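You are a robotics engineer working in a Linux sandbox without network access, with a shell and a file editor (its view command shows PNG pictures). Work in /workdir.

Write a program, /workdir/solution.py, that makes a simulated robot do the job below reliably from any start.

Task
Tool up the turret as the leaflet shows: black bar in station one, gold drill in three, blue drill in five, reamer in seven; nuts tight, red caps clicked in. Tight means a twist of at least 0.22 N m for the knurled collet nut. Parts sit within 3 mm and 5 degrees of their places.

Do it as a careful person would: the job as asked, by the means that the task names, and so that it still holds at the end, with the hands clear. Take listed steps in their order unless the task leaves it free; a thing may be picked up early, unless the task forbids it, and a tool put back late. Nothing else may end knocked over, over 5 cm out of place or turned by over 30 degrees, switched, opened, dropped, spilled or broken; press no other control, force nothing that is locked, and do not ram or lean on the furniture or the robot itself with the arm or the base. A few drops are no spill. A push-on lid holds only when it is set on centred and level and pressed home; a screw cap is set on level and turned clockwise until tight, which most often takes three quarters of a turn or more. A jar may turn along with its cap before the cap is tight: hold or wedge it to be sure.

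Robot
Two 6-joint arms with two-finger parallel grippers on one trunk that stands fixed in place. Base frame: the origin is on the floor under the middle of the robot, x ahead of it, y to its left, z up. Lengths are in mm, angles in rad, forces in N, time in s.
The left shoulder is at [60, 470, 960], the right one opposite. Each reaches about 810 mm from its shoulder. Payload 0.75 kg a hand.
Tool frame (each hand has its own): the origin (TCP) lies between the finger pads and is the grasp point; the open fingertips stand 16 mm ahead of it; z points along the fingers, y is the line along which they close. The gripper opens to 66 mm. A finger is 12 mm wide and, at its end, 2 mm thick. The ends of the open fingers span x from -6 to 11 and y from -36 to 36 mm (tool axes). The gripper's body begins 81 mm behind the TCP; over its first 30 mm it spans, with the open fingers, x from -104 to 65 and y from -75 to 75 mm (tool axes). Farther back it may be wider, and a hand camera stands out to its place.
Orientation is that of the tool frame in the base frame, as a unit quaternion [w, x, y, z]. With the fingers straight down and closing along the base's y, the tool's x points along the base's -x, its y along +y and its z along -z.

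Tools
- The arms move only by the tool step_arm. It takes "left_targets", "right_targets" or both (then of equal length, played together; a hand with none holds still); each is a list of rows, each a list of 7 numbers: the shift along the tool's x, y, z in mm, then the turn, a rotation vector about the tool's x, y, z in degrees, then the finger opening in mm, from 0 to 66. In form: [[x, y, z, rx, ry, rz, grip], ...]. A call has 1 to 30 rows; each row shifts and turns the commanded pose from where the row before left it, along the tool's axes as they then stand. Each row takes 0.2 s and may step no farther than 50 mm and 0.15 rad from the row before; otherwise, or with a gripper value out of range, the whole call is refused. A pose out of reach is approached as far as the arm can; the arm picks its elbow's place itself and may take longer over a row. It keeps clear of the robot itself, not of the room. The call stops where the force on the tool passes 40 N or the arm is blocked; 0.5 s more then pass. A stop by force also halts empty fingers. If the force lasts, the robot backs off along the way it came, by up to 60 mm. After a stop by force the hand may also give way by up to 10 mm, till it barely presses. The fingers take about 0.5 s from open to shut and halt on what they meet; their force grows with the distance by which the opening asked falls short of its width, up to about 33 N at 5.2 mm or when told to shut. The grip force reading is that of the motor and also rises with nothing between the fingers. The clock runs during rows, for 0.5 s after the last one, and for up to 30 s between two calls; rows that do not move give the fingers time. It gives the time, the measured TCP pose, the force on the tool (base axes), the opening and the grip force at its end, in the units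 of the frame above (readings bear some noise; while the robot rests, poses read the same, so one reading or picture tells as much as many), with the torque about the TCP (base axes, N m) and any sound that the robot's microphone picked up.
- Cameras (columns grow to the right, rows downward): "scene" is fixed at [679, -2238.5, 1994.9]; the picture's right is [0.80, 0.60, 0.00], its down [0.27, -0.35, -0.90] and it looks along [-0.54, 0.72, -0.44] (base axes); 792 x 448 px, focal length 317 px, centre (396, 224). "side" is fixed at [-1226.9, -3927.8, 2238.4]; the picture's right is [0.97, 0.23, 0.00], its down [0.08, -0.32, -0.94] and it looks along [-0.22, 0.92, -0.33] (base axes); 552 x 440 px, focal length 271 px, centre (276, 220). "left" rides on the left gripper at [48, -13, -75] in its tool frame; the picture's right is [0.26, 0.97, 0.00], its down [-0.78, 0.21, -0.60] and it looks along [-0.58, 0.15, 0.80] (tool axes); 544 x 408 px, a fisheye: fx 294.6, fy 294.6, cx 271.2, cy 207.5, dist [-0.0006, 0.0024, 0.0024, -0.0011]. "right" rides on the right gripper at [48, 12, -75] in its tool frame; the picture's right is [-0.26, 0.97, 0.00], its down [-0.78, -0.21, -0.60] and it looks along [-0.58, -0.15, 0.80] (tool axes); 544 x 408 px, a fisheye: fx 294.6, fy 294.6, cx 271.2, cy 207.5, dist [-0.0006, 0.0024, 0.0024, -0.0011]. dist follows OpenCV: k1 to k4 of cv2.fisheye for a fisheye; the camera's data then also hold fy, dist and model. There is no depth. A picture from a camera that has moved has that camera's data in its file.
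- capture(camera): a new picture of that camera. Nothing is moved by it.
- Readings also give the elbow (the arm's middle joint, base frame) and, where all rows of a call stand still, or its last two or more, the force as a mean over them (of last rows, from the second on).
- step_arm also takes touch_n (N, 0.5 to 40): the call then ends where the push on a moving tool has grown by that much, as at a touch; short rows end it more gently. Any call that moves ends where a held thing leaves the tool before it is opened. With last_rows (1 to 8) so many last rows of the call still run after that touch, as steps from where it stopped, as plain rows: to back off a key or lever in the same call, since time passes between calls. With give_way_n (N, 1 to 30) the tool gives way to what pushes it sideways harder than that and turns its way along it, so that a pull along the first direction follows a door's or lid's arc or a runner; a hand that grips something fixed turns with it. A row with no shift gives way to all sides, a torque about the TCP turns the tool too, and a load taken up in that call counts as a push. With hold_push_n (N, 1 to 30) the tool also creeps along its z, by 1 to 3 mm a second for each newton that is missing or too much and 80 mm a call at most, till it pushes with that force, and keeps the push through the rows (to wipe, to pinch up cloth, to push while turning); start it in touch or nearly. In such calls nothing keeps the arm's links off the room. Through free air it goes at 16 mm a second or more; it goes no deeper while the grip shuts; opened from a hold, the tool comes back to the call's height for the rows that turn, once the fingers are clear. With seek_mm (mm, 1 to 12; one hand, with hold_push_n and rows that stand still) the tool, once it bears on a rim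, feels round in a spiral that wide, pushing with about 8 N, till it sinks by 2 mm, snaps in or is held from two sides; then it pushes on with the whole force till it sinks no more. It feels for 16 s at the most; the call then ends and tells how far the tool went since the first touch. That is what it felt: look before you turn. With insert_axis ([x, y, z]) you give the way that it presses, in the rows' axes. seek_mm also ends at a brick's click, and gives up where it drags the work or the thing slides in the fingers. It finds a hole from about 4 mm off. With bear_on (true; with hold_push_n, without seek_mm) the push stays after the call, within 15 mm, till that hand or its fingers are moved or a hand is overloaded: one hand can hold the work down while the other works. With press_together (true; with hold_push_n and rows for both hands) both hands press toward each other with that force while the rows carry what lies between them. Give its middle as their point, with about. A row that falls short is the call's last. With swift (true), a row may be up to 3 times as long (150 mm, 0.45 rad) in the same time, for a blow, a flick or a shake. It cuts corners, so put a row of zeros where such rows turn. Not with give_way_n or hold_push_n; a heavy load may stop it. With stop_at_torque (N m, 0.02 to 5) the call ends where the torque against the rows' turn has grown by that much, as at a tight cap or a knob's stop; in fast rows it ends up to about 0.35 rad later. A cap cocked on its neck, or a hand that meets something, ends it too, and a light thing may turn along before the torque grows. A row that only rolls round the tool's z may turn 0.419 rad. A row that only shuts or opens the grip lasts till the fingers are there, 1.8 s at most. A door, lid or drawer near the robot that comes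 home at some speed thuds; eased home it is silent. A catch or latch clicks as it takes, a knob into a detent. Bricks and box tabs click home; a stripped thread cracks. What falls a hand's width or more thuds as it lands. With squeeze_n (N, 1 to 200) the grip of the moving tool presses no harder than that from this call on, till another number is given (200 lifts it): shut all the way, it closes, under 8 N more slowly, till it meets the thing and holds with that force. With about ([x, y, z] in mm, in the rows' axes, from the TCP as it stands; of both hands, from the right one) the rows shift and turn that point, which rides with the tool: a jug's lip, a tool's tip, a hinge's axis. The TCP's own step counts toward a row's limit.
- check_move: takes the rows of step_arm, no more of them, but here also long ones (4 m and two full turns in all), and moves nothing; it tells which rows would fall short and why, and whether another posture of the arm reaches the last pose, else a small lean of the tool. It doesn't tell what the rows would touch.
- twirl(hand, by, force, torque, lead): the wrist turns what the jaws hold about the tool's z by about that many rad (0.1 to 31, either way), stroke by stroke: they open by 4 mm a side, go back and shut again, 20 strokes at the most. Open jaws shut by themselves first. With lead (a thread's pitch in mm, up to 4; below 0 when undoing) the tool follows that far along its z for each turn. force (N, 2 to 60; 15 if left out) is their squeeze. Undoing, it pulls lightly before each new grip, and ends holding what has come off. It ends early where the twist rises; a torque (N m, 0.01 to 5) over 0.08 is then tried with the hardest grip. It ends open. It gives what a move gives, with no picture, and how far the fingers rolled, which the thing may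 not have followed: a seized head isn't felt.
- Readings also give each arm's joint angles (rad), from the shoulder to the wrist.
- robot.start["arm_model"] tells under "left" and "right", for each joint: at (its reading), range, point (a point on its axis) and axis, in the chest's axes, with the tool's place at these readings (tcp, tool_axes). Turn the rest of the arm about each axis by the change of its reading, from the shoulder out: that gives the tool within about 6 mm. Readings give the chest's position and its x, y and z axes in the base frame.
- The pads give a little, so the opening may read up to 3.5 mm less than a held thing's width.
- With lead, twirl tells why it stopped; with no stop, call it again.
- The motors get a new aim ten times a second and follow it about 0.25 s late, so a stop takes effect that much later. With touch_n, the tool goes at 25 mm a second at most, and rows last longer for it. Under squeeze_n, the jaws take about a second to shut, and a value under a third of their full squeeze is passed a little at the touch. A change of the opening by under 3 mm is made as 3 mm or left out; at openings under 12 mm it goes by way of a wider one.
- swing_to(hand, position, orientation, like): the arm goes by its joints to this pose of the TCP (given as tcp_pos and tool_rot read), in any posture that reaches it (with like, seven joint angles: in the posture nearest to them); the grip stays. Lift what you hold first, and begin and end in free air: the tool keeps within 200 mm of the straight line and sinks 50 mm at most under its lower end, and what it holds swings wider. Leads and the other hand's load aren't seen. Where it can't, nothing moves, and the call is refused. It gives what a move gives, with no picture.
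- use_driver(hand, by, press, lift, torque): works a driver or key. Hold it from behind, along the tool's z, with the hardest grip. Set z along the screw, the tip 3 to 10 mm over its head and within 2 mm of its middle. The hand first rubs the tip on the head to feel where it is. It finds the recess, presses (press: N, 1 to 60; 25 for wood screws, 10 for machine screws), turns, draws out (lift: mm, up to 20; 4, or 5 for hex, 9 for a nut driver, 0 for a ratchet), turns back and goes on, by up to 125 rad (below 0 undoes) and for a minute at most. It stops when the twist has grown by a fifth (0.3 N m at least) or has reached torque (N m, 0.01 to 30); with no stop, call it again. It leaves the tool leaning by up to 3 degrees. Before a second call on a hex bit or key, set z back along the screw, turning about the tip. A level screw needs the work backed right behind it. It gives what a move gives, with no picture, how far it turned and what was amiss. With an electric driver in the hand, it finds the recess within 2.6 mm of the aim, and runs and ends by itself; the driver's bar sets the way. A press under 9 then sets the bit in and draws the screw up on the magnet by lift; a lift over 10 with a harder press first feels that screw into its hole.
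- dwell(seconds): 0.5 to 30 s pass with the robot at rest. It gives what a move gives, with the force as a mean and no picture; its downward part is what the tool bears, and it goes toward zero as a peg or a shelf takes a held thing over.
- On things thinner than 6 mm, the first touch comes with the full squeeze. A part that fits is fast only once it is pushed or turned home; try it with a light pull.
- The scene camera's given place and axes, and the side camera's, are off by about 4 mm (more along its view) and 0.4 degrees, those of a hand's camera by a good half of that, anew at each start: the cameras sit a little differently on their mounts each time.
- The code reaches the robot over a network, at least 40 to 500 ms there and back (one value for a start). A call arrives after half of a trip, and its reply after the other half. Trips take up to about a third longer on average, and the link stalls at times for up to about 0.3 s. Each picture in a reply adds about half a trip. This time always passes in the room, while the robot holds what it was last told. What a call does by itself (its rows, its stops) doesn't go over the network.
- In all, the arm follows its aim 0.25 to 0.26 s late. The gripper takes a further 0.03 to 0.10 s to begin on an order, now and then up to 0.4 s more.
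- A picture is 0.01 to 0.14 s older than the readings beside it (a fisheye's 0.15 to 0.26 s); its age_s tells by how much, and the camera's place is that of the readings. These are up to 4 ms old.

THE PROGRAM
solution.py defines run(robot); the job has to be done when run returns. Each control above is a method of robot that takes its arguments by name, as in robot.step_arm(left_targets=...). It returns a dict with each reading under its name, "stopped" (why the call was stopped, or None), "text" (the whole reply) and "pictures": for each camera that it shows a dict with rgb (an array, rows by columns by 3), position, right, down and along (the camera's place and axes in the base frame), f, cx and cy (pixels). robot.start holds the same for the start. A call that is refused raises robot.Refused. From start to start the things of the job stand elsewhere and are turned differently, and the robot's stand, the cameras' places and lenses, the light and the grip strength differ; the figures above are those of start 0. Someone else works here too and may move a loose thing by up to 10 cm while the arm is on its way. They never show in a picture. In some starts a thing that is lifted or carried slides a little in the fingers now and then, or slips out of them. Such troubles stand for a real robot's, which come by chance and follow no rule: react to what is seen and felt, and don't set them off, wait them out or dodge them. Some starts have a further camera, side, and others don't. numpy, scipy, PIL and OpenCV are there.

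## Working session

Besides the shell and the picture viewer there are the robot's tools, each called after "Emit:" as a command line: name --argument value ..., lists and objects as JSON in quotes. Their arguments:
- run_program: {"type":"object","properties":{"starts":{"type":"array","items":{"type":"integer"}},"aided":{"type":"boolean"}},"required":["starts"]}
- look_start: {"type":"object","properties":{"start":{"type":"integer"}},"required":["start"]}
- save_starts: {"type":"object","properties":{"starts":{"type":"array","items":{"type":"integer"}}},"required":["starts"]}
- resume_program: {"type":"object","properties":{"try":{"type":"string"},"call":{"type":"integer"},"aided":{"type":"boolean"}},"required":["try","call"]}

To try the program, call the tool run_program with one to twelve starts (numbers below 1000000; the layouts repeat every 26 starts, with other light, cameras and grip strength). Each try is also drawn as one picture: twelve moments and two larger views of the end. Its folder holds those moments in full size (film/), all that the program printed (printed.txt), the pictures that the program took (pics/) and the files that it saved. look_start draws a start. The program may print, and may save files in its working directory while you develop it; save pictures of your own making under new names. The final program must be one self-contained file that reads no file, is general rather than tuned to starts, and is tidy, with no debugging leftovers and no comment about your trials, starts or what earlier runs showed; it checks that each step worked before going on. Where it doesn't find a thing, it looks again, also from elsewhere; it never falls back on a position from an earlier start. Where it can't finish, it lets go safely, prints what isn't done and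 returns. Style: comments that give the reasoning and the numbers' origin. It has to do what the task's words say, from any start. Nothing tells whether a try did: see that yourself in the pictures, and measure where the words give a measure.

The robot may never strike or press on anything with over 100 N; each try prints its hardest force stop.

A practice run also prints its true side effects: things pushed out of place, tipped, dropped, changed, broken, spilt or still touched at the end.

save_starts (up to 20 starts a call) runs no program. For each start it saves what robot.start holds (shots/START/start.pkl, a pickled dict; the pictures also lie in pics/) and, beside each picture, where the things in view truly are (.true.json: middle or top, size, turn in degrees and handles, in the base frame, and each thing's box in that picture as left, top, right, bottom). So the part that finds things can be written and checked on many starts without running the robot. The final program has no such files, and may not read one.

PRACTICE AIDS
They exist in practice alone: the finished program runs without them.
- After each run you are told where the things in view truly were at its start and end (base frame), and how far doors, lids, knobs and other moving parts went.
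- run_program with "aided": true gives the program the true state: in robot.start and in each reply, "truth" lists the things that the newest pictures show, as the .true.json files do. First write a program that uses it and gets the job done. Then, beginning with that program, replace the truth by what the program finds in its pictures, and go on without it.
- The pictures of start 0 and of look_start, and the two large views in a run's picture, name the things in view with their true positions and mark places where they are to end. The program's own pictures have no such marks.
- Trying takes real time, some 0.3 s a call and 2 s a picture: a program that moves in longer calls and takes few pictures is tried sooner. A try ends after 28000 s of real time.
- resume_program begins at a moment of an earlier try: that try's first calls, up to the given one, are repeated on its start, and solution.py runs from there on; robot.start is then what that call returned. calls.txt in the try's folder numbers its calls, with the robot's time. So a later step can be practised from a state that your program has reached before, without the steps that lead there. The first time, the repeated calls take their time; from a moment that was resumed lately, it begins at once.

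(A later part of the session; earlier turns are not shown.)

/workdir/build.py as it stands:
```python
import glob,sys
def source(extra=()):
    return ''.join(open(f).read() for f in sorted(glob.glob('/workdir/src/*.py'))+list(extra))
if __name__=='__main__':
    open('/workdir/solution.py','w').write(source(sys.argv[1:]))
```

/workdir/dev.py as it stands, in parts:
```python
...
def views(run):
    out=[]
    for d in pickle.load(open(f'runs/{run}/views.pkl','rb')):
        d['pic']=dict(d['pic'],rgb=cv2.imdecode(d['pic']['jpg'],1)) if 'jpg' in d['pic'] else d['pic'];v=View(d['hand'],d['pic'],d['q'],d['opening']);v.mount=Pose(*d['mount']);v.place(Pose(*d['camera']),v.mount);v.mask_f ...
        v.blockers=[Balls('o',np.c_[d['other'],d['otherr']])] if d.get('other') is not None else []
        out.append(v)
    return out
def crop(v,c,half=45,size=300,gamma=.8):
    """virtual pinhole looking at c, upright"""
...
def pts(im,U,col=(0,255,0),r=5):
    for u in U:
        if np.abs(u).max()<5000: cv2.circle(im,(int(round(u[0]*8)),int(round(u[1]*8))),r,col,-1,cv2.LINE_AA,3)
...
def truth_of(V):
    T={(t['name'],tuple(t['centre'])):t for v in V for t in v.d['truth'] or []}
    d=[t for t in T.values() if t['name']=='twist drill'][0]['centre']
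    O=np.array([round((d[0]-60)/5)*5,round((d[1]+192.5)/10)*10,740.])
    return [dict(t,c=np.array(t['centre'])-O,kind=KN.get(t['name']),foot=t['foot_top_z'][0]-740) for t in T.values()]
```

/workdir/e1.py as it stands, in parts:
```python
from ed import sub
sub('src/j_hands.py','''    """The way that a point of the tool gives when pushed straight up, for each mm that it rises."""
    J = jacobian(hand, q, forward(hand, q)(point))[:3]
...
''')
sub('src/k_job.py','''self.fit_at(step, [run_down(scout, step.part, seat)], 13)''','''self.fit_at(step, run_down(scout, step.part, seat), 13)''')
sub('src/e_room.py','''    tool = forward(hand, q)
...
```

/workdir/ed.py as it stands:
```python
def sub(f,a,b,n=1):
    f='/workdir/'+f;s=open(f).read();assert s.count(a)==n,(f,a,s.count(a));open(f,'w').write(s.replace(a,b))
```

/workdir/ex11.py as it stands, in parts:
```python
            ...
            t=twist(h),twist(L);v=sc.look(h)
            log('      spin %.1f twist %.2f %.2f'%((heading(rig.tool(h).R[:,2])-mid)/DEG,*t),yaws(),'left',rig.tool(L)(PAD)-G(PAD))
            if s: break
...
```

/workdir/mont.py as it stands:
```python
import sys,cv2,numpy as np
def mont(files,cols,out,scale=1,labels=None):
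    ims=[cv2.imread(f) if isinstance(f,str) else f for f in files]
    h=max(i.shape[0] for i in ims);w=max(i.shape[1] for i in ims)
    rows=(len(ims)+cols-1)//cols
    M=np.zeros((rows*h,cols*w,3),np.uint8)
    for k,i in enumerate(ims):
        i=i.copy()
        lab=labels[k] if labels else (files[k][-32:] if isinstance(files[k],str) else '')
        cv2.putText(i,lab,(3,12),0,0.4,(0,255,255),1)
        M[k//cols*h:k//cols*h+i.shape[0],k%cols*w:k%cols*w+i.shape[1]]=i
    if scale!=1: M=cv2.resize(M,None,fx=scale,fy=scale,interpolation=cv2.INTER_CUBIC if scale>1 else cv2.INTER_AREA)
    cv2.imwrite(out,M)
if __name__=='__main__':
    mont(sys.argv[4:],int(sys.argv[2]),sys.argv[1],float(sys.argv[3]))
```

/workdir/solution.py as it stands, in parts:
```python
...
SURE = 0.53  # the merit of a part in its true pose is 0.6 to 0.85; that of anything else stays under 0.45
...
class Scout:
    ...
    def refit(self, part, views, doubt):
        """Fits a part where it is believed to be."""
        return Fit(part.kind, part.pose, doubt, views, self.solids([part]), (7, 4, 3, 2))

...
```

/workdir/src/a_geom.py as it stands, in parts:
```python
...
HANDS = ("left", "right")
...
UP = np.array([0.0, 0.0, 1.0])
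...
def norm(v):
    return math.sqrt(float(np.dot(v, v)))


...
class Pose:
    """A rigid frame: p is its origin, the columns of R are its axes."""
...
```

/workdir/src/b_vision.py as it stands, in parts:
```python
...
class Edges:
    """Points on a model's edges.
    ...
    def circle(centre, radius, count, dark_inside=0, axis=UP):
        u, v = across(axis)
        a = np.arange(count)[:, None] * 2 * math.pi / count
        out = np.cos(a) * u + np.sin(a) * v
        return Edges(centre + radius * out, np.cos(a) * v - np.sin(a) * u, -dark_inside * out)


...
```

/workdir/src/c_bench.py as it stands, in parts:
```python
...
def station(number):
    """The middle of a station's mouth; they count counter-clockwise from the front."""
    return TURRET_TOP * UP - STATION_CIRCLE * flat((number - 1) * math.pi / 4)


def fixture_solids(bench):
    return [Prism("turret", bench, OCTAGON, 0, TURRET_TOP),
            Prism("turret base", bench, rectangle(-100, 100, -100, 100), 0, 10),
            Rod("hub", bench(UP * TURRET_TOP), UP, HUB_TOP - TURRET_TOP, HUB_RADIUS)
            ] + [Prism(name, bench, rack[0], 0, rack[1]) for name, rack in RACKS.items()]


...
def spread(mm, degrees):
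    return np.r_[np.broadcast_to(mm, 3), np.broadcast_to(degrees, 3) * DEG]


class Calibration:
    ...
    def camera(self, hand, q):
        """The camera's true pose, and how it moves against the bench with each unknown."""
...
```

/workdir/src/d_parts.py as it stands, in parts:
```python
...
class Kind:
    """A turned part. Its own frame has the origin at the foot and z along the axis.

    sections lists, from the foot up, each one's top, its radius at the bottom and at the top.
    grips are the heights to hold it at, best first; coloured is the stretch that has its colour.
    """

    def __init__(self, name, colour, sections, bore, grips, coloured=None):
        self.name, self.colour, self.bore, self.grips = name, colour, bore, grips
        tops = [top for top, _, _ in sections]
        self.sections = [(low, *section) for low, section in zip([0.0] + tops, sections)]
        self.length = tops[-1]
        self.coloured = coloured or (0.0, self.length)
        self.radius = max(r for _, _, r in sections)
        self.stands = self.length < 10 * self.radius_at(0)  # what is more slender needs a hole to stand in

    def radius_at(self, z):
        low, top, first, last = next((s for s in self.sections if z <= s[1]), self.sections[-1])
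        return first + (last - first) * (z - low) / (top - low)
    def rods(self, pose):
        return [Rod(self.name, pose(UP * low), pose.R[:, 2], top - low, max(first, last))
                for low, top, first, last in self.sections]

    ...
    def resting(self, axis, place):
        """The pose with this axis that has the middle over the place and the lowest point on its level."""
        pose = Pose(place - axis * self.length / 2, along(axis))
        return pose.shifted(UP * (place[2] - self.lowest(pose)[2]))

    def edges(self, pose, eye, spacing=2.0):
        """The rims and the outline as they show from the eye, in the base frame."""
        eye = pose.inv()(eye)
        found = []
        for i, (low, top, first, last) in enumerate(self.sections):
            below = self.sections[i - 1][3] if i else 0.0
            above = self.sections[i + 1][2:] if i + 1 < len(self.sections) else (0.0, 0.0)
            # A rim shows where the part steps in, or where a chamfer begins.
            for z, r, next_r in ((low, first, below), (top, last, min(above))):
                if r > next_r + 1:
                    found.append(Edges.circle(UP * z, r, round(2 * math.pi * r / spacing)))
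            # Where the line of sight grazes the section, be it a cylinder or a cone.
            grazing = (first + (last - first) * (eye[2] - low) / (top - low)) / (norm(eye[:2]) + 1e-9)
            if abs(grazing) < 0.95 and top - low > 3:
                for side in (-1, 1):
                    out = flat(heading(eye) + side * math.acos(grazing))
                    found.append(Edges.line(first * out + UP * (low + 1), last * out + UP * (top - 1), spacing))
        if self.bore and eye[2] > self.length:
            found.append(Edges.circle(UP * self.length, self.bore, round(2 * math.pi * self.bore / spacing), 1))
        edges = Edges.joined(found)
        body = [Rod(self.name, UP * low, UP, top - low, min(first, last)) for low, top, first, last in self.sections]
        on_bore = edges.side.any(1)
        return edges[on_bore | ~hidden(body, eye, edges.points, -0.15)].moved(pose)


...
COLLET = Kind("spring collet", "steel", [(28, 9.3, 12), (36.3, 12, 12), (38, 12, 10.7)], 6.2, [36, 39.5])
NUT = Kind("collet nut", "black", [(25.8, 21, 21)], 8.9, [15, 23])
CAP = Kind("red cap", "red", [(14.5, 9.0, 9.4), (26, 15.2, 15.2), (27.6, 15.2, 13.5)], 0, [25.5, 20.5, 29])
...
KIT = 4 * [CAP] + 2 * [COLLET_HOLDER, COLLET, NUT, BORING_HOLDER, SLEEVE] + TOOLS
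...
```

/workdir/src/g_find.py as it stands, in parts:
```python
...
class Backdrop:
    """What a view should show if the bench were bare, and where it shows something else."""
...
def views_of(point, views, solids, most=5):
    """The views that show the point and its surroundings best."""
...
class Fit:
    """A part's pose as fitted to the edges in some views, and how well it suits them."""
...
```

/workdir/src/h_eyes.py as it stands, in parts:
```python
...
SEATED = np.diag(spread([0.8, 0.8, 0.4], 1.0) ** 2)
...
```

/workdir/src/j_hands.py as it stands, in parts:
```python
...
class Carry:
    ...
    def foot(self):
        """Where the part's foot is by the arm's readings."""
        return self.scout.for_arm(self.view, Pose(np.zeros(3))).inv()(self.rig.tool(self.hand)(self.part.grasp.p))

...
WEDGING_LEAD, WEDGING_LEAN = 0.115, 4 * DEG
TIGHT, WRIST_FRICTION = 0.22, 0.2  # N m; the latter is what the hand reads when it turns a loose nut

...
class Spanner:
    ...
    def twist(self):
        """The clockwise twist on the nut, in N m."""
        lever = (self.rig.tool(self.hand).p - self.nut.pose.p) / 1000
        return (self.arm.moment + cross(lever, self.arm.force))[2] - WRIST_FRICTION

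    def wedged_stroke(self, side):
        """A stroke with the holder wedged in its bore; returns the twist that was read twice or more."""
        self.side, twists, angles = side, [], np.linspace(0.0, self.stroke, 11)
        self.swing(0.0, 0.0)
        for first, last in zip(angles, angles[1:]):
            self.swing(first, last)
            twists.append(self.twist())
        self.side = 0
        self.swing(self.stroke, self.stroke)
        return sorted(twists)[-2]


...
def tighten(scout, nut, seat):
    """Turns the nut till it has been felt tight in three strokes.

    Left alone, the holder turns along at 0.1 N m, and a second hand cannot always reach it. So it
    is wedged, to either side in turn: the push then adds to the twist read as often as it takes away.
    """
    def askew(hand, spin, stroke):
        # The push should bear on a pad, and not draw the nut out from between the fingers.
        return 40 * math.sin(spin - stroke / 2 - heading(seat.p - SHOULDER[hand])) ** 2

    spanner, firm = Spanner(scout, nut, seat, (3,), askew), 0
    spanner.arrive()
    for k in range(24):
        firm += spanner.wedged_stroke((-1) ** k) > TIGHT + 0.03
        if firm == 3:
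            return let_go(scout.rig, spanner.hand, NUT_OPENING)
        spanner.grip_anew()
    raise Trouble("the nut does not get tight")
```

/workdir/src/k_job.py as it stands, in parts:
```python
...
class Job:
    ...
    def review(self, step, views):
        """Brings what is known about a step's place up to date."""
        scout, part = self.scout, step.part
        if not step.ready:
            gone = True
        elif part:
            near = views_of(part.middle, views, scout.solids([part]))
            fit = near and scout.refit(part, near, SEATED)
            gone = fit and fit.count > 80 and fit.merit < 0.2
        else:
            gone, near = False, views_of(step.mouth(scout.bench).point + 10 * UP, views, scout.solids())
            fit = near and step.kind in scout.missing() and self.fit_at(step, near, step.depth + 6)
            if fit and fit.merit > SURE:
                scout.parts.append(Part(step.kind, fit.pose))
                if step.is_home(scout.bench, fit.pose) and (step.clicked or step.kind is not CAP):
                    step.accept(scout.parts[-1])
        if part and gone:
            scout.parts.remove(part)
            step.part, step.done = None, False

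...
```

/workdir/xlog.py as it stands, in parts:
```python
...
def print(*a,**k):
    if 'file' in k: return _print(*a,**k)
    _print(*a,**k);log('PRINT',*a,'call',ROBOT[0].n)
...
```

```bash
cd /workdir; ulimit -v 3000000; python3 - <<'EOF'
from ed import sub
p='src/d_parts.py'
sub(p,'''    grips are the heights to hold it at, best first; coloured is the stretch that has its colour.
    """

    def __init__(self, name, colour, sections, bore, grips, coloured=None):
        self.name, self.colour, self.bore, self.grips = name, colour, bore, grips
''','''    grips are the heights to hold it at, best first; coloured is the stretch that has its colour.
    bore is the radius of the hole in its top, foot_bore that of a different one in its foot.
    """

    def __init__(self, name, colour, sections, bore, grips, coloured=None, foot_bore=0):
        self.name, self.colour, self.grips, self.bore, self.foot_bore = name, colour, grips, bore, foot_bore
''')
sub(p,'''        if self.bore and eye[2] > self.length:
            found.append(Edges.circle(UP * self.length, self.bore, round(2 * math.pi * self.bore / spacing), 1))
''','''        for z, r, faces_eye in ((self.length, self.bore, eye[2] > self.length), (0.0, self.foot_bore, eye[2] < 0)):
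            if r and faces_eye:
                found.append(Edges.circle(UP * z, r, round(2 * math.pi * r / spacing), 1))
''')
sub(p,'8.9, [15, 23])','8.9, [15, 23], foot_bore=16.4)')
p='src/j_hands.py'
sub(p,'TIGHT, WRIST_FRICTION = 0.22, 0.2  # N m; the latter is what the hand reads when it turns a loose nut','TIGHT, WRIST_FRICTION = 0.22, 0.15  # N m; the latter is what the hand reads when it turns a loose nut')
sub(p,'''returns the twist that was read twice or more."""''','''returns the greatest twist."""''')
sub(p,'return sorted(twists)[-2]','return max(twists)')
sub(p,'felt tight in three strokes','felt tight in four strokes')
sub(p,'if firm == 3:','if firm == 4:')
EOF
cat > t61.py <<'EOF'
from dev import *
for run in sys.argv[1:]:
    V=views(run)[10:34];B=Pose(np.zeros(3));sol=fixture_solids(B);wood={h:None for h in HANDS}
    for v in V: v.backdrop=Backdrop(v,B,sol,wood[v.hand]);wood[v.hand]=v.backdrop.wood
    out=[]
    for t in truth_of(V[:18]):
        if t['kind'] is NUT and t['tilt']<5:
            near=views_of(t['c'],V[:20],sol);m=[]
            for s in (1,-1):
                f=Fit(NUT,NUT.resting(UP*s,t['c']*[1,1,0]+UP*t['foot']),np.diag(spread(4,10)**2),near,sol,(4,3,2,2));m.append('%.2f'%f.merit)
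            out.append('/'.join(m))
    print(run,out)
EOF
python3 t61.py $(ls runs | grep ^041)
```

```text
041_start104 ['0.67/0.50', '0.80/0.59']
041_start105 ['0.77/0.56', '0.77/0.53']
041_start107 ['0.62/0.50', '0.64/0.48']
041_start108 ['0.81/0.56', '0.82/0.59']
041_start109 ['0.77/0.55', '0.80/0.57']
041_start112 ['0.78/0.58', '0.80/0.54']
041_start114 ['0.78/0.57', '0.83/0.63']
041_start115 ['0.70/0.53', '0.78/0.56']
041_start116 ['0.75/0.56', '0.76/0.53']
041_start118 ['0.79/0.57', '0.81/0.55']
041_start119 ['0.78/0.56', '0.67/0.49']
041_start120 ['0.76/0.53', '0.71/0.55']
```

```bash
cd /workdir; ulimit -v 3000000; cat > t62.py <<'EOF'
from dev import *
V=[v for v in views('041_start118') if 949<v.d['call']<=988];B=Pose(np.zeros(3))
K={k.name:k for k in KIT};parts=[(K[n],Pose(*p)) for n,p in V[0].d['parts'] if n in K]
cap=min((p for k,p in parts if k is CAP),key=lambda p:norm(p.p-station(2)))
sol=fixture_solids(B)+[r for k,p in parts if p is not cap for r in k.rods(p)];wood={h:None for h in HANDS}
for v in V: v.backdrop=Backdrop(v,B,sol,wood[v.hand]);wood[v.hand]=v.backdrop.wood
near=views_of(cap(UP*14),V,sol);ims=[]
for v in near:
    f=Fit(CAP,cap,SEATED,[v],sol,(7,4,3,2));print(V.index(v),v.hand,v.anchored,'%.2f %.2f'%(f.agrees,f.coloured),f.count,v.backdrop.wood)
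    im,pr=crop(v,cap(UP*14),60,260,.7);pts(im,pr(CAP.edges(cap,v.camera.p,3.0).points));ims.append(im)
f=Fit(CAP,cap,SEATED,near,sol,(7,4,3,2));print(f.agrees,f.coloured,[int(v.anchored) for v in V])
cv2.imwrite('v/a.png',np.hstack(ims))
EOF
python3 t62.py
```

```text
15 right True 0.74 1.00 126 [0.15 0.24 5.1 ]
6 left True 0.26 0.00 116 [0.13 0.21 5.2 ]
5 left True 0.13 0.00 110 [0.13 0.22 5.17]
0.4076649979041236 0.43137254901960786 [1, 0, 1, 1, 1, 1, 1, 1, 1, 1, 1, 1, 1, 1, 1, 1, 1, 1]
```

View /workdir/v/a.png

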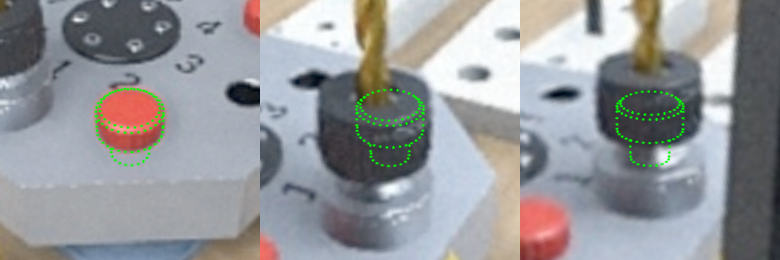

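```bash
cd /workdir; ulimit -v 3000000; python3 - <<'EOF'
from ed import sub
p='src/k_job.py'
sub(p,'''            gone = fit and fit.count > 80 and fit.merit < 0.2
''','''            # Something unknown may hide it in some of the views, so a single good one is enough.
            gone = fit and fit.count > 80 and fit.merit < 0.2 and all(
                scout.refit(part, [view], SEATED).merit < SURE for view in near)
''')
EOF
python3 build.py state.py xlog.py ex14.py; python3 -m pyflakes solution.py 2>&1 | head; cat ex14.py
```

```text
python3.13: No module named pyflakes
_run=run
def run(robot):
    global MOST_FAILURES
    MOST_FAILURES=5
    try: _run(Spy(robot))
    finally: save_views()
```

Emit:
run_program --starts '[133,143,147,148,149,151,153,154,155,132,137,145]' --aided true

```text
start 133: the program ran to its end; ended at 1938 s after 1307 calls; force stops 0; side effects: none; picture: runs/057_start133/film.png
truly, at the start (base frame, mm): boring holder middle [440.0, 299.0, 775.0], turned 180.0 degrees; reducing sleeve middle [735.0, -190.0, 759.0], turned -180.0 degrees; boring holder middle [378.0, 109.0, 775.0], turned 173.0 degrees; reducing sleeve middle [482.0, -414.0, 759.0], turned -146.0 degrees; collet holder middle [363.0, 344.0, 778.0], turned -130.0 degrees; spring collet middle [755.0, -350.0, 759.0], turned 109.0 degrees; collet holder middle [660.0, 129.0, 778.0], turned -146.0 degrees; spring collet middle [628.0, -424.0, 759.0], turned -170.0 degrees; short spot drill middle [605.0, -338.0, 785.0], turned -90.0 degrees; knurled collet nut middle [564.0, 439.0, 753.0], turned 29.0 degrees; knurled collet nut middle [453.0, 175.0, 753.0], turned 19.0 degrees; blanking cap middle [392.0, -34.0, 754.0], turned -164.0 degrees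; blanking cap middle [383.0, -262.0, 754.0], turned -64.0 degrees; blanking cap middle [387.0, -170.0, 754.0], turned -80.0 degrees; blanking cap middle [418.0, -95.0, 754.0], turned 11.0 degrees
truly, at the end (base frame, mm): boring holder middle [440.0, 299.0, 775.0], turned 180.0 degrees; reducing sleeve middle [735.0, -190.0, 759.0], turned -180.0 degrees; boring holder middle [462.0, 20.0, 801.0], turned 163.0 degrees; reducing sleeve middle [462.0, 20.0, 827.0], turned 26.0 degrees; collet holder middle [545.0, 103.0, 804.0], turned -74.0 degrees; collet holder middle [545.0, -63.0, 804.0], turned -56.0 degrees; twist drill middle [546.0, -63.0, 872.0], turned 39.0 degrees; boring bar middle [462.0, 20.0, 855.0], turned -28.0 degrees; reamer middle [545.0, 102.0, 867.0], turned -84.0 degrees; knurled collet nut middle [545.0, -63.0, 845.0], turned 125.0 degrees; knurled collet nut middle [545.0, 103.0, 845.0], turned 54.0 degrees; blanking cap middle [604.0, 79.0, 802.0], turned 178.0 degrees; blanking cap middle [604.0, -39.0, 802.0], turned 148.0 degrees; blanking cap middle [486.0, -39.0, 802.0], turned 114.0 degrees; blanking cap middle [486.0, 79.0, 802.0], turned 121.0 degrees
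At the collet holder of station 7: the fingers did not close on the collet holder.
At the boring holder of station 5: there is no way to fetch it.
At the boring holder of station 5: there is no way to fetch it.
At the boring holder of station 5: there is no way to fetch it.
At the boring holder of station 5: there is no way to fetch it.
At the boring holder of station 5: there is no way to fetch it.
Not done: the boring holder of station 5; the reducing sleeve of station 5; the blue drill of station 5.

start 143: the program ran to its end; ended at 2213 s after 1334 calls; force stops 1, the hardest at 40 N; side effects: none; picture: runs/057_start143/film.png
truly, at the start (base frame, mm): boring holder middle [376.0, 106.0, 775.0], turned -15.0 degrees; reducing sleeve middle [705.0, -305.0, 759.0], turned -172.0 degrees; boring holder middle [398.0, 401.0, 775.0], turned -7.0 degrees; reducing sleeve middle [603.0, -152.0, 759.0], turned -61.0 degrees; collet holder middle [640.0, 273.0, 778.0], turned -92.0 degrees; spring collet middle [511.0, -217.0, 759.0], turned 90.0 degrees; collet holder middle [576.0, 153.0, 762.0], turned -117.0 degrees; spring collet middle [319.0, -296.0, 759.0], turned -150.0 degrees; knurled collet nut middle [362.0, 204.0, 753.0], turned -164.0 degrees; knurled collet nut middle [384.0, 293.0, 753.0], turned 88.0 degrees; blanking cap middle [342.0, -87.0, 754.0], turned 77.0 degrees; blanking cap middle [328.0, -240.0, 754.0], turned 91.0 degrees; blanking cap middle [318.0, -387.0, 754.0], turned 20.0 degrees; blanking cap middle [330.0, 9.0, 754.0], turned -178.0 degrees
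truly, at the end (base frame, mm): boring holder middle [412.0, 20.0, 801.0], turned -16.0 degrees; reducing sleeve middle [413.0, 20.0, 827.0], turned -136.0 degrees; boring holder middle [578.0, 20.0, 801.0], turned 105.0 degrees; reducing sleeve middle [578.0, 19.0, 827.0], turned -156.0 degrees; collet holder middle [495.0, 103.0, 804.0], turned -9.0 degrees; collet holder middle [495.0, -63.0, 804.0], turned 119.0 degrees; twist drill middle [495.0, -63.0, 872.0], turned 16.0 degrees; boring bar middle [413.0, 20.0, 855.0], turned 14.0 degrees; reamer middle [495.0, 104.0, 867.0], turned -10.0 degrees; short spot drill middle [579.0, 19.0, 846.0], turned 147.0 degrees; knurled collet nut middle [495.0, 103.0, 845.0], turned 75.0 degrees; knurled collet nut middle [495.0, -63.0, 845.0], turned -15.0 degrees; blanking cap middle [436.0, -39.0, 802.0], turned 66.0 degrees; blanking cap middle [436.0, 79.0, 802.0], turned -22.0 degrees; blanking cap middle [554.0, -39.0, 802.0], turned 166.0 degrees; blanking cap middle [554.0, 79.0, 802.0], turned 112.0 degrees
At the collet nut of station 3: a collet nut has been moved.
The turret is tooled up.

start 147: the program ran to its end; ended at 2358 s after 1540 calls; force stops 17, the hardest at 40 N; side effects: none; picture: runs/057_start147/film.png
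truly, at the start (base frame, mm): boring holder middle [488.0, 285.0, 775.0], turned -13.0 degrees; reducing sleeve middle [314.0, -380.0, 759.0], turned 8.0 degrees; boring holder middle [580.0, 270.0, 775.0], turned -96.0 degrees; reducing sleeve middle [619.0, -522.0, 759.0], turned -78.0 degrees; collet holder middle [633.0, 83.0, 778.0], turned -175.0 degrees; spring collet middle [447.0, -540.0, 759.0], turned -136.0 degrees; collet holder middle [630.0, 9.0, 778.0], turned 158.0 degrees; spring collet middle [406.0, -193.0, 759.0], turned 41.0 degrees; twist drill middle [555.0, -273.0, 801.0], turned -90.0 degrees; boring bar middle [555.0, -327.0, 794.0], turned -90.0 degrees; reamer middle [555.0, -382.0, 796.0], turned -90.0 degrees; short spot drill middle [555.0, -438.0, 785.0], turned -90.0 degrees; knurled collet nut middle [346.0, 32.0, 753.0], turned 115.0 degrees; knurled collet nut middle [368.0, 174.0, 753.0], turned -113.0 degrees; blanking cap middle [705.0, -450.0, 754.0], turned 172.0 degrees; blanking cap middle [344.0, -219.0, 754.0], turned -74.0 degrees
truly, at the end (base frame, mm): boring holder middle [412.0, -80.0, 801.0], turned 76.0 degrees; reducing sleeve middle [578.0, -80.0, 827.0], turned 142.0 degrees; boring holder middle [578.0, -80.0, 801.0], turned -22.0 degrees; reducing sleeve middle [413.0, -80.0, 827.0], turned -26.0 degrees; collet holder middle [495.0, 3.0, 804.0], turned -87.0 degrees; spring collet middle [495.0, 4.0, 835.0], turned -179.0 degrees; collet holder middle [495.0, -163.0, 804.0], turned -172.0 degrees; twist drill middle [495.0, -163.0, 872.0], turned 130.0 degrees; boring bar middle [413.0, -79.0, 855.0], turned -44.0 degrees; reamer middle [494.0, 4.0, 867.0], turned -30.0 degrees; short spot drill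 middle [578.0, -80.0, 846.0], turned 45.0 degrees; knurled collet nut middle [495.0, -163.0, 845.0], turned -116.0 degrees; knurled collet nut middle [495.0, 3.0, 845.0], turned 106.0 degrees; blanking cap middle [554.0, -139.0, 802.0], turned 170.0 degrees; blanking cap middle [436.0, -139.0, 802.0], turned -47.0 degrees; blanking cap middle [436.0, -21.0, 802.0], turned 14.0 degrees
At the collet holder of station 3: the collet holder does not come up.
Putting down the collet holder: the collet holder does not come up.
Putting down the collet holder: the right arm was stopped in row 1 (right hand): the force on the tool passed its limit at 40 N (the readings are from after the stop); the commanded pose is now the measured one.
Putting down the collet holder: the collet holder does not come up.
At the collet nut of station 3: a collet nut has been moved.
The turret is tooled up.

start 148: the program ran to its end; ended at 1981 s after 1320 calls; force stops 7, the hardest at 40 N; side effects: none; picture: runs/057_start148/film.png
truly, at the start (base frame, mm): boring holder middle [661.0, 294.0, 775.0], turned 109.0 degrees; reducing sleeve middle [301.0, 30.0, 759.0], turned -146.0 degrees; boring holder middle [402.0, 185.0, 775.0], turned 81.0 degrees; reducing sleeve middle [354.0, 51.0, 759.0], turned -170.0 degrees; collet holder middle [373.0, 105.0, 778.0], turned 91.0 degrees; spring collet middle [644.0, -195.0, 759.0], turned 116.0 degrees; collet holder middle [639.0, 393.0, 778.0], turned -54.0 degrees; spring collet middle [494.0, -450.0, 759.0], turned -153.0 degrees; twist drill middle [555.0, -173.0, 801.0], turned -90.0 degrees; boring bar middle [555.0, -227.0, 794.0], turned -90.0 degrees; knurled collet nut middle [312.0, 197.0,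 753.0], turned -3.0 degrees; knurled collet nut middle [386.0, 301.0, 753.0], turned 1.0 degrees; blanking cap middle [673.0, -293.0, 754.0], turned 57.0 degrees; blanking cap middle [339.0, -104.0, 754.0], turned 156.0 degrees; blanking cap middle [427.0, -453.0, 754.0], turned 165.0 degrees
truly, at the end (base frame, mm): boring holder middle [412.0, 20.0, 801.0], turned 78.0 degrees; reducing sleeve middle [412.0, 20.0, 827.0], turned -82.0 degrees; boring holder middle [578.0, 20.0, 801.0], turned -135.0 degrees; reducing sleeve middle [578.0, 20.0, 827.0], turned 128.0 degrees; collet holder middle [495.0, -63.0, 804.0], turned -112.0 degrees; collet holder middle [495.0, 103.0, 804.0], turned 84.0 degrees; twist drill middle [495.0, -64.0, 872.0], turned 157.0 degrees; boring bar middle [412.0, 20.0, 855.0], turned 13.0 degrees; reamer middle [495.0, 104.0, 867.0], turned 65.0 degrees; short spot drill middle [578.0, 20.0, 846.0], turned 150.0 degrees; knurled collet nut middle [495.0, -63.0, 845.0], turned 75.0 degrees; knurled collet nut middle [495.0, 103.0, 845.0], turned -136.0 degrees; blanking cap middle [554.0, 79.0, 802.0], turned 134.0 degrees; blanking cap middle [436.0, 79.0, 802.0], turned 82.0 degrees; blanking cap middle [436.0, -39.0, 802.0], turned -102.0 degrees; blanking cap middle [554.0, -39.0, 802.0], turned -33.0 degrees
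At the boring holder of station 5: the boring holder does not come up.
Putting down the boring holder: the boring holder does not come up.
The turret is tooled up.

start 149: the program ran to its end; ended at 2459 s after 1531 calls; force stops 1, the hardest at 40 N; side effects: none; picture: runs/057_start149/film.png
truly, at the start (base frame, mm): boring holder middle [651.0, 228.0, 775.0], turned 82.0 degrees; reducing sleeve middle [344.0, 59.0, 759.0], turned -10.0 degrees; boring holder middle [564.0, 364.0, 775.0], turned 95.0 degrees; reducing sleeve middle [594.0, -463.0, 759.0], turned -122.0 degrees; collet holder middle [386.0, 347.0, 778.0], turned -13.0 degrees; spring collet middle [592.0, -166.0, 759.0], turned -123.0 degrees; collet holder middle [364.0, 246.0, 778.0], turned -26.0 degrees; spring collet middle [348.0, -191.0, 759.0], turned 178.0 degrees; twist drill middle [555.0, -222.0, 801.0], turned -90.0 degrees; reamer middle [555.0, -332.0, 796.0], turned -90.0 degrees; knurled collet nut middle [325.0, 169.0, 753.0], turned 170.0 degrees; knurled collet nut middle [732.0, 215.0, 753.0], turned -146.0 degrees; blanking cap middle [313.0, -300.0, 754.0], turned 47.0 degrees; blanking cap middle [333.0, -104.0, 754.0], turned -25.0 degrees; blanking cap middle [353.0, -11.0, 754.0], turned -95.0 degrees; blanking cap middle [386.0, -158.0, 754.0], turned 24.0 degrees
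truly, at the end (base frame, mm): boring holder middle [578.0, -30.0, 801.0], turned -136.0 degrees; reducing sleeve middle [412.0, -30.0, 827.0], turned -118.0 degrees; boring holder middle [412.0, -30.0, 801.0], turned -31.0 degrees; reducing sleeve middle [577.0, -30.0, 827.0], turned -169.0 degrees; collet holder middle [495.0, -113.0, 804.0], turned -34.0 degrees; collet holder middle [495.0, 53.0, 804.0], turned -155.0 degrees; spring collet middle [495.0, 53.0, 835.0], turned 105.0 degrees; twist drill middle [495.0, -113.0, 872.0], turned 166.0 degrees; boring bar middle [412.0, -30.0, 855.0], turned -57.0 degrees; reamer middle [495.0, 53.0, 867.0], turned -59.0 degrees; short spot drill middle [578.0, -30.0, 846.0], turned -166.0 degrees; knurled collet nut middle [495.0, 53.0, 845.0], turned 15.0 degrees; knurled collet nut middle [495.0, -113.0, 845.0], turned 46.0 degrees; blanking cap middle [554.0, -88.0, 802.0], turned -168.0 degrees; blanking cap middle [436.0, -89.0, 802.0], turned 1.0 degrees; blanking cap middle [554.0, 29.0, 802.0], turned -139.0 degrees
At the red cap of station 4: a red cap has been moved.
At the red cap of station 8: there is no way to fetch it.
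At the red cap of station 8: there is no way to fetch it.
At the red cap of station 8: there is no way to fetch it.
At the red cap of station 8: there is no way to fetch it.
At the reducing sleeve of station 5: the right arm was stopped in row 3 (right hand): the force on the tool passed its limit at 40 N (the readings are from after the stop); the commanded pose is now the measured one.
At the red cap of station 8: there is no way to fetch it.
Not done: the red cap of station 8.

start 151: the program ran to its end; ended at 1816 s after 1116 calls; force stops 0; side effects: none; picture: runs/057_start151/film.png
truly, at the start (base frame, mm): boring holder middle [647.0, 306.0, 775.0], turned -77.0 degrees; reducing sleeve middle [560.0, -289.0, 759.0], turned 76.0 degrees; boring holder middle [296.0, 242.0, 775.0], turned 164.0 degrees; reducing sleeve middle [429.0, -119.0, 759.0], turned -55.0 degrees; collet holder middle [484.0, 449.0, 778.0], turned -78.0 degrees; spring collet middle [556.0, -372.0, 759.0], turned -16.0 degrees; collet holder middle [294.0, 393.0, 778.0], turned -57.0 degrees; spring collet middle [454.0, -268.0, 759.0], turned -167.0 degrees; twist drill middle [505.0, -172.0, 801.0], turned -90.0 degrees; boring bar middle [505.0, -227.0, 794.0], turned -90.0 degrees; reamer middle [505.0, -282.0, 796.0], turned -90.0 degrees; short spot drill middle [505.0, -337.0, 785.0], turned -90.0 degrees; knurled collet nut middle [358.0, -105.0, 753.0], turned -175.0 degrees; knurled collet nut middle [285.0, 16.0, 753.0], turned 31.0 degrees; blanking cap middle [402.0, -449.0, 754.0], turned -1.0 degrees; blanking cap middle [588.0, -230.0, 754.0], turned 86.0 degrees
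truly, at the end (base frame, mm): boring holder middle [362.0, 20.0, 801.0], turned -115.0 degrees; reducing sleeve middle [529.0, 20.0, 827.0], turned 5.0 degrees; boring holder middle [528.0, 20.0, 801.0], turned 42.0 degrees; reducing sleeve middle [361.0, 20.0, 827.0], turned -54.0 degrees; collet holder middle [445.0, 103.0, 804.0], turned -10.0 degrees; spring collet middle [444.0, 103.0, 835.0], turned 103.0 degrees; collet holder middle [445.0, -63.0, 804.0], turned -126.0 degrees; twist drill middle [446.0, -63.0, 872.0], turned -35.0 degrees; boring bar middle [361.0, 20.0, 855.0], turned -154.0 degrees; reamer middle [444.0, 103.0, 867.0], turned 38.0 degrees; short spot drill middle [529.0, 20.0, 846.0], turned 167.0 degrees; knurled collet nut middle [445.0, -63.0, 845.0], turned -115.0 degrees; knurled collet nut middle [445.0, 103.0, 845.0], turned 166.0 degrees; blanking cap middle [504.0, 79.0, 802.0], turned -84.0 degrees; blanking cap middle [386.0, 79.0, 802.0], turned 68.0 degrees; blanking cap middle [504.0, -38.0, 802.0], turned 45.0 degrees
The turret is tooled up.

start 153: the program ran to its end; ended at 2482 s after 1434 calls; force stops 0; side effects: none; picture: runs/057_start153/film.png
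truly, at the start (base frame, mm): boring holder middle [388.0, 159.0, 775.0], turned -94.0 degrees; reducing sleeve middle [339.0, -30.0, 759.0], turned 164.0 degrees; boring holder middle [638.0, 147.0, 775.0], turned 67.0 degrees; reducing sleeve middle [339.0, -505.0, 759.0], turned 146.0 degrees; collet holder middle [616.0, 320.0, 778.0], turned 106.0 degrees; collet holder middle [478.0, 110.0, 778.0], turned -93.0 degrees; spring collet middle [628.0, -157.0, 759.0], turned -46.0 degrees; twist drill middle [555.0, -222.0, 801.0], turned -90.0 degrees; boring bar middle [555.0, -277.0, 794.0], turned -90.0 degrees; knurled collet nut middle [379.0, 304.0, 753.0], turned 110.0 degrees; knurled collet nut middle [545.0, 369.0, 753.0], turned -93.0 degrees; blanking cap middle [313.0, -273.0, 754.0], turned 106.0 degrees; blanking cap middle [508.0, -174.0, 754.0], turned 173.0 degrees; blanking cap middle [314.0, -341.0, 754.0], turned -128.0 degrees; blanking cap middle [325.0, -195.0, 754.0], turned 144.0 degrees
truly, at the end (base frame, mm): boring holder middle [578.0, -30.0, 801.0], turned -133.0 degrees; reducing sleeve middle [412.0, -29.0, 827.0], turned 141.0 degrees; boring holder middle [412.0, -30.0, 801.0], turned 46.0 degrees; reducing sleeve middle [578.0, -30.0, 827.0], turned -37.0 degrees; collet holder middle [495.0, 53.0, 804.0], turned 180.0 degrees; collet holder middle [495.0, -113.0, 804.0], turned 177.0 degrees; twist drill middle [495.0, -113.0, 872.0], turned 148.0 degrees; boring bar middle [412.0, -29.0, 855.0], turned 15.0 degrees; reamer middle [496.0, 53.0, 867.0], turned -62.0 degrees; short spot drill middle [578.0, -29.0, 846.0], turned 178.0 degrees; knurled collet nut middle [495.0, 53.0, 845.0], turned 14.0 degrees; knurled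 collet nut middle [495.0, -113.0, 845.0], turned 135.0 degrees; blanking cap middle [554.0, -88.0, 802.0], turned -146.0 degrees; blanking cap middle [436.0, 29.0, 802.0], turned 140.0 degrees; blanking cap middle [554.0, 29.0, 802.0], turned -12.0 degrees; blanking cap middle [436.0, -89.0, 802.0], turned -175.0 degrees
At the red cap of station 8: the red cap is not where it was.
At the reducing sleeve of station 5: a reducing sleeve has been moved.
The turret is tooled up.

start 154: the program ran to its end; ended at 2890 s after 1631 calls; force stops 3, the hardest at 40 N; side effects: none; picture: runs/057_start154/film.png
truly, at the start (base frame, mm): boring holder middle [705.0, 178.0, 781.0], turned 121.0 degrees; boring holder middle [632.0, 97.0, 775.0], turned 17.0 degrees; collet holder middle [343.0, 89.0, 778.0], turned -142.0 degrees; spring collet middle [324.0, -107.0, 759.0], turned -25.0 degrees; collet holder middle [629.0, 365.0, 778.0], turned 9.0 degrees; spring collet middle [317.0, -333.0, 759.0], turned -170.0 degrees; twist drill middle [555.0, -172.0, 801.0], turned -90.0 degrees; knurled collet nut middle [381.0, 198.0, 753.0], turned 78.0 degrees; knurled collet nut middle [379.0, 367.0, 753.0], turned -134.0 degrees; blanking cap middle [325.0, 9.0, 754.0], turned -60.0 degrees; blanking cap middle [553.0, -423.0, 754.0], turned -7.0 degrees; blanking cap middle [510.0, -240.0, 754.0], turned -102.0 degrees; blanking cap middle [321.0, -236.0, 754.0], turned -69.0 degrees
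truly, at the end (base frame, mm): boring holder middle [412.0, 20.0, 801.0], turned 40.0 degrees; reducing sleeve middle [411.0, 20.0, 827.0], turned -126.0 degrees; boring holder middle [578.0, 20.0, 801.0], turned -20.0 degrees; reducing sleeve middle [577.0, 20.0, 827.0], turned 88.0 degrees; collet holder middle [495.0, -63.0, 804.0], turned 123.0 degrees; collet holder middle [495.0, 104.0, 804.0], turned -13.0 degrees; twist drill middle [494.0, -63.0, 872.0], turned 92.0 degrees; boring bar middle [412.0, 20.0, 855.0], turned 17.0 degrees; reamer middle [495.0, 103.0, 867.0], turned -135.0 degrees; short spot drill middle [578.0, 20.0, 846.0], turned 120.0 degrees; knurled collet nut middle [495.0, 104.0, 851.0], turned 178.0 degrees; knurled collet nut middle [495.0, -63.0, 845.0], turned 76.0 degrees; blanking cap middle [436.0, -39.0, 802.0], turned -140.0 degrees; blanking cap middle [554.0, 79.0, 802.0], turned -39.0 degrees; blanking cap middle [436.0, 79.0, 802.0], turned -43.0 degrees; blanking cap middle [554.0, -38.0, 802.0], turned 58.0 degrees
At the red cap of station 2: the fingers did not close on the red cap.
At the collet holder of station 3: the right arm was stopped in row 2 (right hand): the held thing left the tool; the commanded pose is now the measured one.
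At the collet nut of station 7: it is not seen in its seat.
At the spring collet of station 7: there is no way to fetch it.
At the spring collet of station 7: there is no way to fetch it.
At the spring collet of station 7: there is no way to fetch it.
At the spring collet of station 7: there is no way to fetch it.
At the spring collet of station 7: there is no way to fetch it.
Not done: the spring collet of station 7; the reamer of station 7; the collet nut of station 7.

start 155: the program ran to its end; ended at 2849 s after 1713 calls; force stops 6, the hardest at 40 N; side effects: none; picture: runs/057_start155/film.png
truly, at the start (base frame, mm): boring holder middle [627.0, 105.0, 775.0], turned -104.0 degrees; reducing sleeve middle [349.0, -170.0, 759.0], turned 105.0 degrees; boring holder middle [325.0, -59.0, 775.0], turned 108.0 degrees; reducing sleeve middle [356.0, 22.0, 759.0], turned -64.0 degrees; collet holder middle [672.0, 244.0, 778.0], turned -105.0 degrees; spring collet middle [616.0, -118.0, 759.0], turned 28.0 degrees; collet holder middle [470.0, 360.0, 778.0], turned -132.0 degrees; spring collet middle [641.0, -231.0, 759.0], turned 46.0 degrees; twist drill middle [555.0, -222.0, 801.0], turned -90.0 degrees; boring bar middle [555.0, -277.0, 794.0], turned -90.0 degrees; reamer middle [555.0, -332.0, 796.0], turned -90.0 degrees; short spot drill middle [555.0, -387.0, 785.0], turned -90.0 degrees; knurled collet nut middle [397.0, 125.0, 753.0], turned -101.0 degrees; knurled collet nut middle [325.0, 82.0, 753.0], turned -88.0 degrees; blanking cap middle [321.0, -393.0, 754.0], turned -75.0 degrees; blanking cap middle [723.0, -370.0, 754.0], turned 131.0 degrees
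truly, at the end (base frame, mm): boring holder middle [688.0, 16.0, 763.0], turned -11.0 degrees; reducing sleeve middle [578.0, -29.0, 827.0], turned -126.0 degrees; boring holder middle [578.0, -30.0, 801.0], turned -156.0 degrees; reducing sleeve middle [356.0, 22.0, 759.0], turned -64.0 degrees; collet holder middle [495.0, 53.0, 804.0], turned -3.0 degrees; collet holder middle [495.0, -113.0, 804.0], turned 161.0 degrees; spring collet middle [495.0, 54.0, 835.0], turned 136.0 degrees; twist drill middle [495.0, -113.0, 872.0], turned 58.0 degrees; boring bar middle [555.0, -277.0, 794.0], turned -90.0 degrees; reamer middle [495.0, 54.0, 867.0], turned -43.0 degrees; short spot drill middle [578.0, -29.0, 846.0], turned -177.0 degrees; knurled collet nut middle [495.0, -113.0, 845.0], turned 155.0 degrees; knurled collet nut middle [495.0, 53.0, 845.0], turned -74.0 degrees; blanking cap middle [554.0, 29.0, 802.0], turned 73.0 degrees; blanking cap middle [436.0, 29.0, 802.0], turned 165.0 degrees; blanking cap middle [554.0, -88.0, 802.0], turned 58.0 degrees
At the collet holder of station 3: the collet holder does not come up.
Putting down the collet holder: the collet holder does not come up.
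Putting down the collet holder: the collet holder does not come up.
At the gold drill of station 3: the gold drill does not go in.
Putting down the gold drill: the gold drill does not go in.
At the collet nut of station 3: the right arm was stopped in row 7 (right hand): the held thing left the tool; the commanded pose is now the measured one.
At the boring holder of station 1: the left arm was stopped in row 2 (left hand): the held thing left the tool; the commanded pose is now the measured one.
At the boring holder of station 1: there is no way to fetch it.
At the boring holder of station 1: there is no way to fetch it.
At the boring holder of station 1: there is no way to fetch it.
At the boring holder of station 1: there is no way to fetch it.
Not done: the boring holder of station 1; the reducing sleeve of station 1; the black bar of station 1.

start 132: the program ran to its end; ended at 2136 s after 1363 calls; force stops 3, the hardest at 40 N; side effects: none; picture: runs/057_start132/film.png
truly, at the start (base frame, mm): boring holder middle [509.0, 272.0, 775.0], turned 137.0 degrees; reducing sleeve middle [382.0, -34.0, 759.0], turned -36.0 degrees; boring holder middle [332.0, 98.0, 775.0], turned -17.0 degrees; reducing sleeve middle [639.0, -283.0, 759.0], turned 115.0 degrees; collet holder middle [425.0, 274.0, 778.0], turned 110.0 degrees; spring collet middle [371.0, -624.0, 759.0], turned 98.0 degrees; collet holder middle [640.0, 41.0, 778.0], turned 20.0 degrees; spring collet middle [321.0, -215.0, 759.0], turned -5.0 degrees; twist drill middle [555.0, -323.0, 801.0], turned -90.0 degrees; boring bar middle [555.0, -377.0, 794.0], turned -90.0 degrees; reamer middle [555.0, -432.0, 796.0], turned -90.0 degrees; short spot drill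 middle [555.0, -488.0, 785.0], turned -90.0 degrees; knurled collet nut middle [324.0, -129.0, 753.0], turned -42.0 degrees; knurled collet nut middle [496.0, 7.0, 753.0], turned 62.0 degrees; blanking cap middle [451.0, -599.0, 754.0], turned 71.0 degrees; blanking cap middle [373.0, -226.0, 754.0], turned -40.0 degrees
truly, at the end (base frame, mm): boring holder middle [412.0, -130.0, 801.0], turned -161.0 degrees; reducing sleeve middle [411.0, -130.0, 827.0], turned -81.0 degrees; boring holder middle [578.0, -130.0, 801.0], turned -42.0 degrees; reducing sleeve middle [577.0, -130.0, 827.0], turned 140.0 degrees; collet holder middle [495.0, -47.0, 804.0], turned -60.0 degrees; collet holder middle [495.0, -213.0, 804.0], turned 66.0 degrees; twist drill middle [494.0, -213.0, 872.0], turned 65.0 degrees; boring bar middle [411.0, -130.0, 855.0], turned -59.0 degrees; reamer middle [495.0, -46.0, 867.0], turned 136.0 degrees; short spot drill middle [578.0, -130.0, 846.0], turned 62.0 degrees; knurled collet nut middle [495.0, -47.0, 845.0], turned 135.0 degrees; knurled collet nut middle [495.0, -213.0, 845.0], turned 156.0 degrees; blanking cap middle [436.0, -189.0, 802.0], turned 139.0 degrees; blanking cap middle [554.0, -71.0, 802.0], turned 138.0 degrees; blanking cap middle [436.0, -71.0, 802.0], turned -39.0 degrees; blanking cap middle [554.0, -189.0, 802.0], turned 74.0 degrees
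At the red cap of station 2: a red cap has been moved.
The turret is tooled up.

start 137: the program ran to its end; ended at 2524 s after 1605 calls; force stops 0; side effects: none; picture: runs/057_start137/film.png
truly, at the start (base frame, mm): boring holder middle [342.0, 84.0, 775.0], turned 162.0 degrees; reducing sleeve middle [302.0, -143.0, 759.0], turned -104.0 degrees; boring holder middle [692.0, 343.0, 775.0], turned 180.0 degrees; reducing sleeve middle [647.0, 16.0, 759.0], turned -7.0 degrees; collet holder middle [346.0, 359.0, 778.0], turned -98.0 degrees; spring collet middle [632.0, -104.0, 759.0], turned -152.0 degrees; collet holder middle [608.0, 209.0, 778.0], turned 82.0 degrees; spring collet middle [299.0, -50.0, 759.0], turned -80.0 degrees; twist drill middle [555.0, -123.0, 801.0], turned -90.0 degrees; boring bar middle [555.0, -177.0, 794.0], turned -90.0 degrees; reamer middle [555.0, -232.0, 796.0], turned -90.0 degrees; short spot drill middle [555.0, -288.0, 785.0], turned -90.0 degrees; knurled collet nut middle [388.0, 423.0, 753.0], turned -4.0 degrees; knurled collet nut middle [341.0, 191.0, 753.0], turned 173.0 degrees; blanking cap middle [628.0, -226.0, 754.0], turned 75.0 degrees; blanking cap middle [357.0, 7.0, 754.0], turned 108.0 degrees
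truly, at the end (base frame, mm): boring holder middle [412.0, 70.0, 801.0], turned -179.0 degrees; reducing sleeve middle [578.0, 69.0, 827.0], turned -54.0 degrees; boring holder middle [578.0, 70.0, 801.0], turned 160.0 degrees; reducing sleeve middle [411.0, 70.0, 827.0], turned -35.0 degrees; collet holder middle [495.0, -13.0, 804.0], turned -175.0 degrees; collet holder middle [495.0, 153.0, 804.0], turned -132.0 degrees; twist drill middle [495.0, -13.0, 872.0], turned 21.0 degrees; boring bar middle [411.0, 70.0, 855.0], turned -132.0 degrees; reamer middle [494.0, 154.0, 867.0], turned 125.0 degrees; short spot drill middle [578.0, 69.0, 846.0], turned -169.0 degrees; knurled collet nut middle [495.0, 153.0, 845.0], turned -5.0 degrees; knurled collet nut middle [495.0, -13.0, 845.0], turned -14.0 degrees; blanking cap middle [436.0, 129.0, 802.0], turned 167.0 degrees; blanking cap middle [554.0, 11.0, 802.0], turned 48.0 degrees; blanking cap middle [554.0, 129.0, 802.0], turned 61.0 degrees; blanking cap middle [436.0, 11.0, 802.0], turned 149.0 degrees
At the reducing sleeve of station 1: the blue drill does not go in.
The turret is tooled up.

start 145: the program ran to its end; ended at 1883 s after 1189 calls; force stops 0; side effects: none; picture: runs/057_start145/film.png
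truly, at the start (base frame, mm): boring holder middle [316.0, 410.0, 775.0], turned -46.0 degrees; reducing sleeve middle [455.0, -211.0, 759.0], turned 174.0 degrees; boring holder middle [456.0, 521.0, 775.0], turned 149.0 degrees; reducing sleeve middle [285.0, -96.0, 759.0], turned 139.0 degrees; collet holder middle [602.0, 410.0, 778.0], turned 37.0 degrees; spring collet middle [594.0, 67.0, 759.0], turned -86.0 degrees; collet holder middle [556.0, 220.0, 778.0], turned 141.0 degrees; spring collet middle [291.0, -247.0, 759.0], turned -157.0 degrees; twist drill middle [505.0, -72.0, 801.0], turned -90.0 degrees; boring bar middle [505.0, -127.0, 794.0], turned -90.0 degrees; reamer middle [505.0, -182.0, 796.0], turned -90.0 degrees; knurled collet nut middle [290.0, 315.0, 753.0], turned -145.0 degrees; knurled collet nut middle [329.0, 523.0, 753.0], turned -78.0 degrees; blanking cap middle [627.0, -174.0, 754.0], turned -164.0 degrees; blanking cap middle [304.0, 30.0, 754.0], turned 117.0 degrees; blanking cap middle [337.0, -345.0, 754.0], turned 103.0 degrees
truly, at the end (base frame, mm): boring holder middle [362.0, 121.0, 801.0], turned -78.0 degrees; reducing sleeve middle [362.0, 121.0, 827.0], turned 78.0 degrees; boring holder middle [528.0, 120.0, 801.0], turned -156.0 degrees; reducing sleeve middle [528.0, 120.0, 827.0], turned 161.0 degrees; collet holder middle [445.0, 37.0, 804.0], turned 174.0 degrees; collet holder middle [445.0, 203.0, 804.0], turned 138.0 degrees; twist drill middle [445.0, 38.0, 872.0], turned 53.0 degrees; boring bar middle [362.0, 121.0, 855.0], turned 24.0 degrees; reamer middle [445.0, 203.0, 867.0], turned 169.0 degrees; short spot drill middle [528.0, 120.0, 846.0], turned 26.0 degrees; knurled collet nut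 middle [445.0, 37.0, 845.0], turned 175.0 degrees; knurled collet nut middle [445.0, 203.0, 845.0], turned -4.0 degrees; blanking cap middle [504.0, 179.0, 802.0], turned -90.0 degrees; blanking cap middle [504.0, 62.0, 802.0], turned 10.0 degrees; blanking cap middle [386.0, 61.0, 802.0], turned -88.0 degrees; blanking cap middle [386.0, 179.0, 802.0], turned 157.0 degrees
The turret is tooled up.
```

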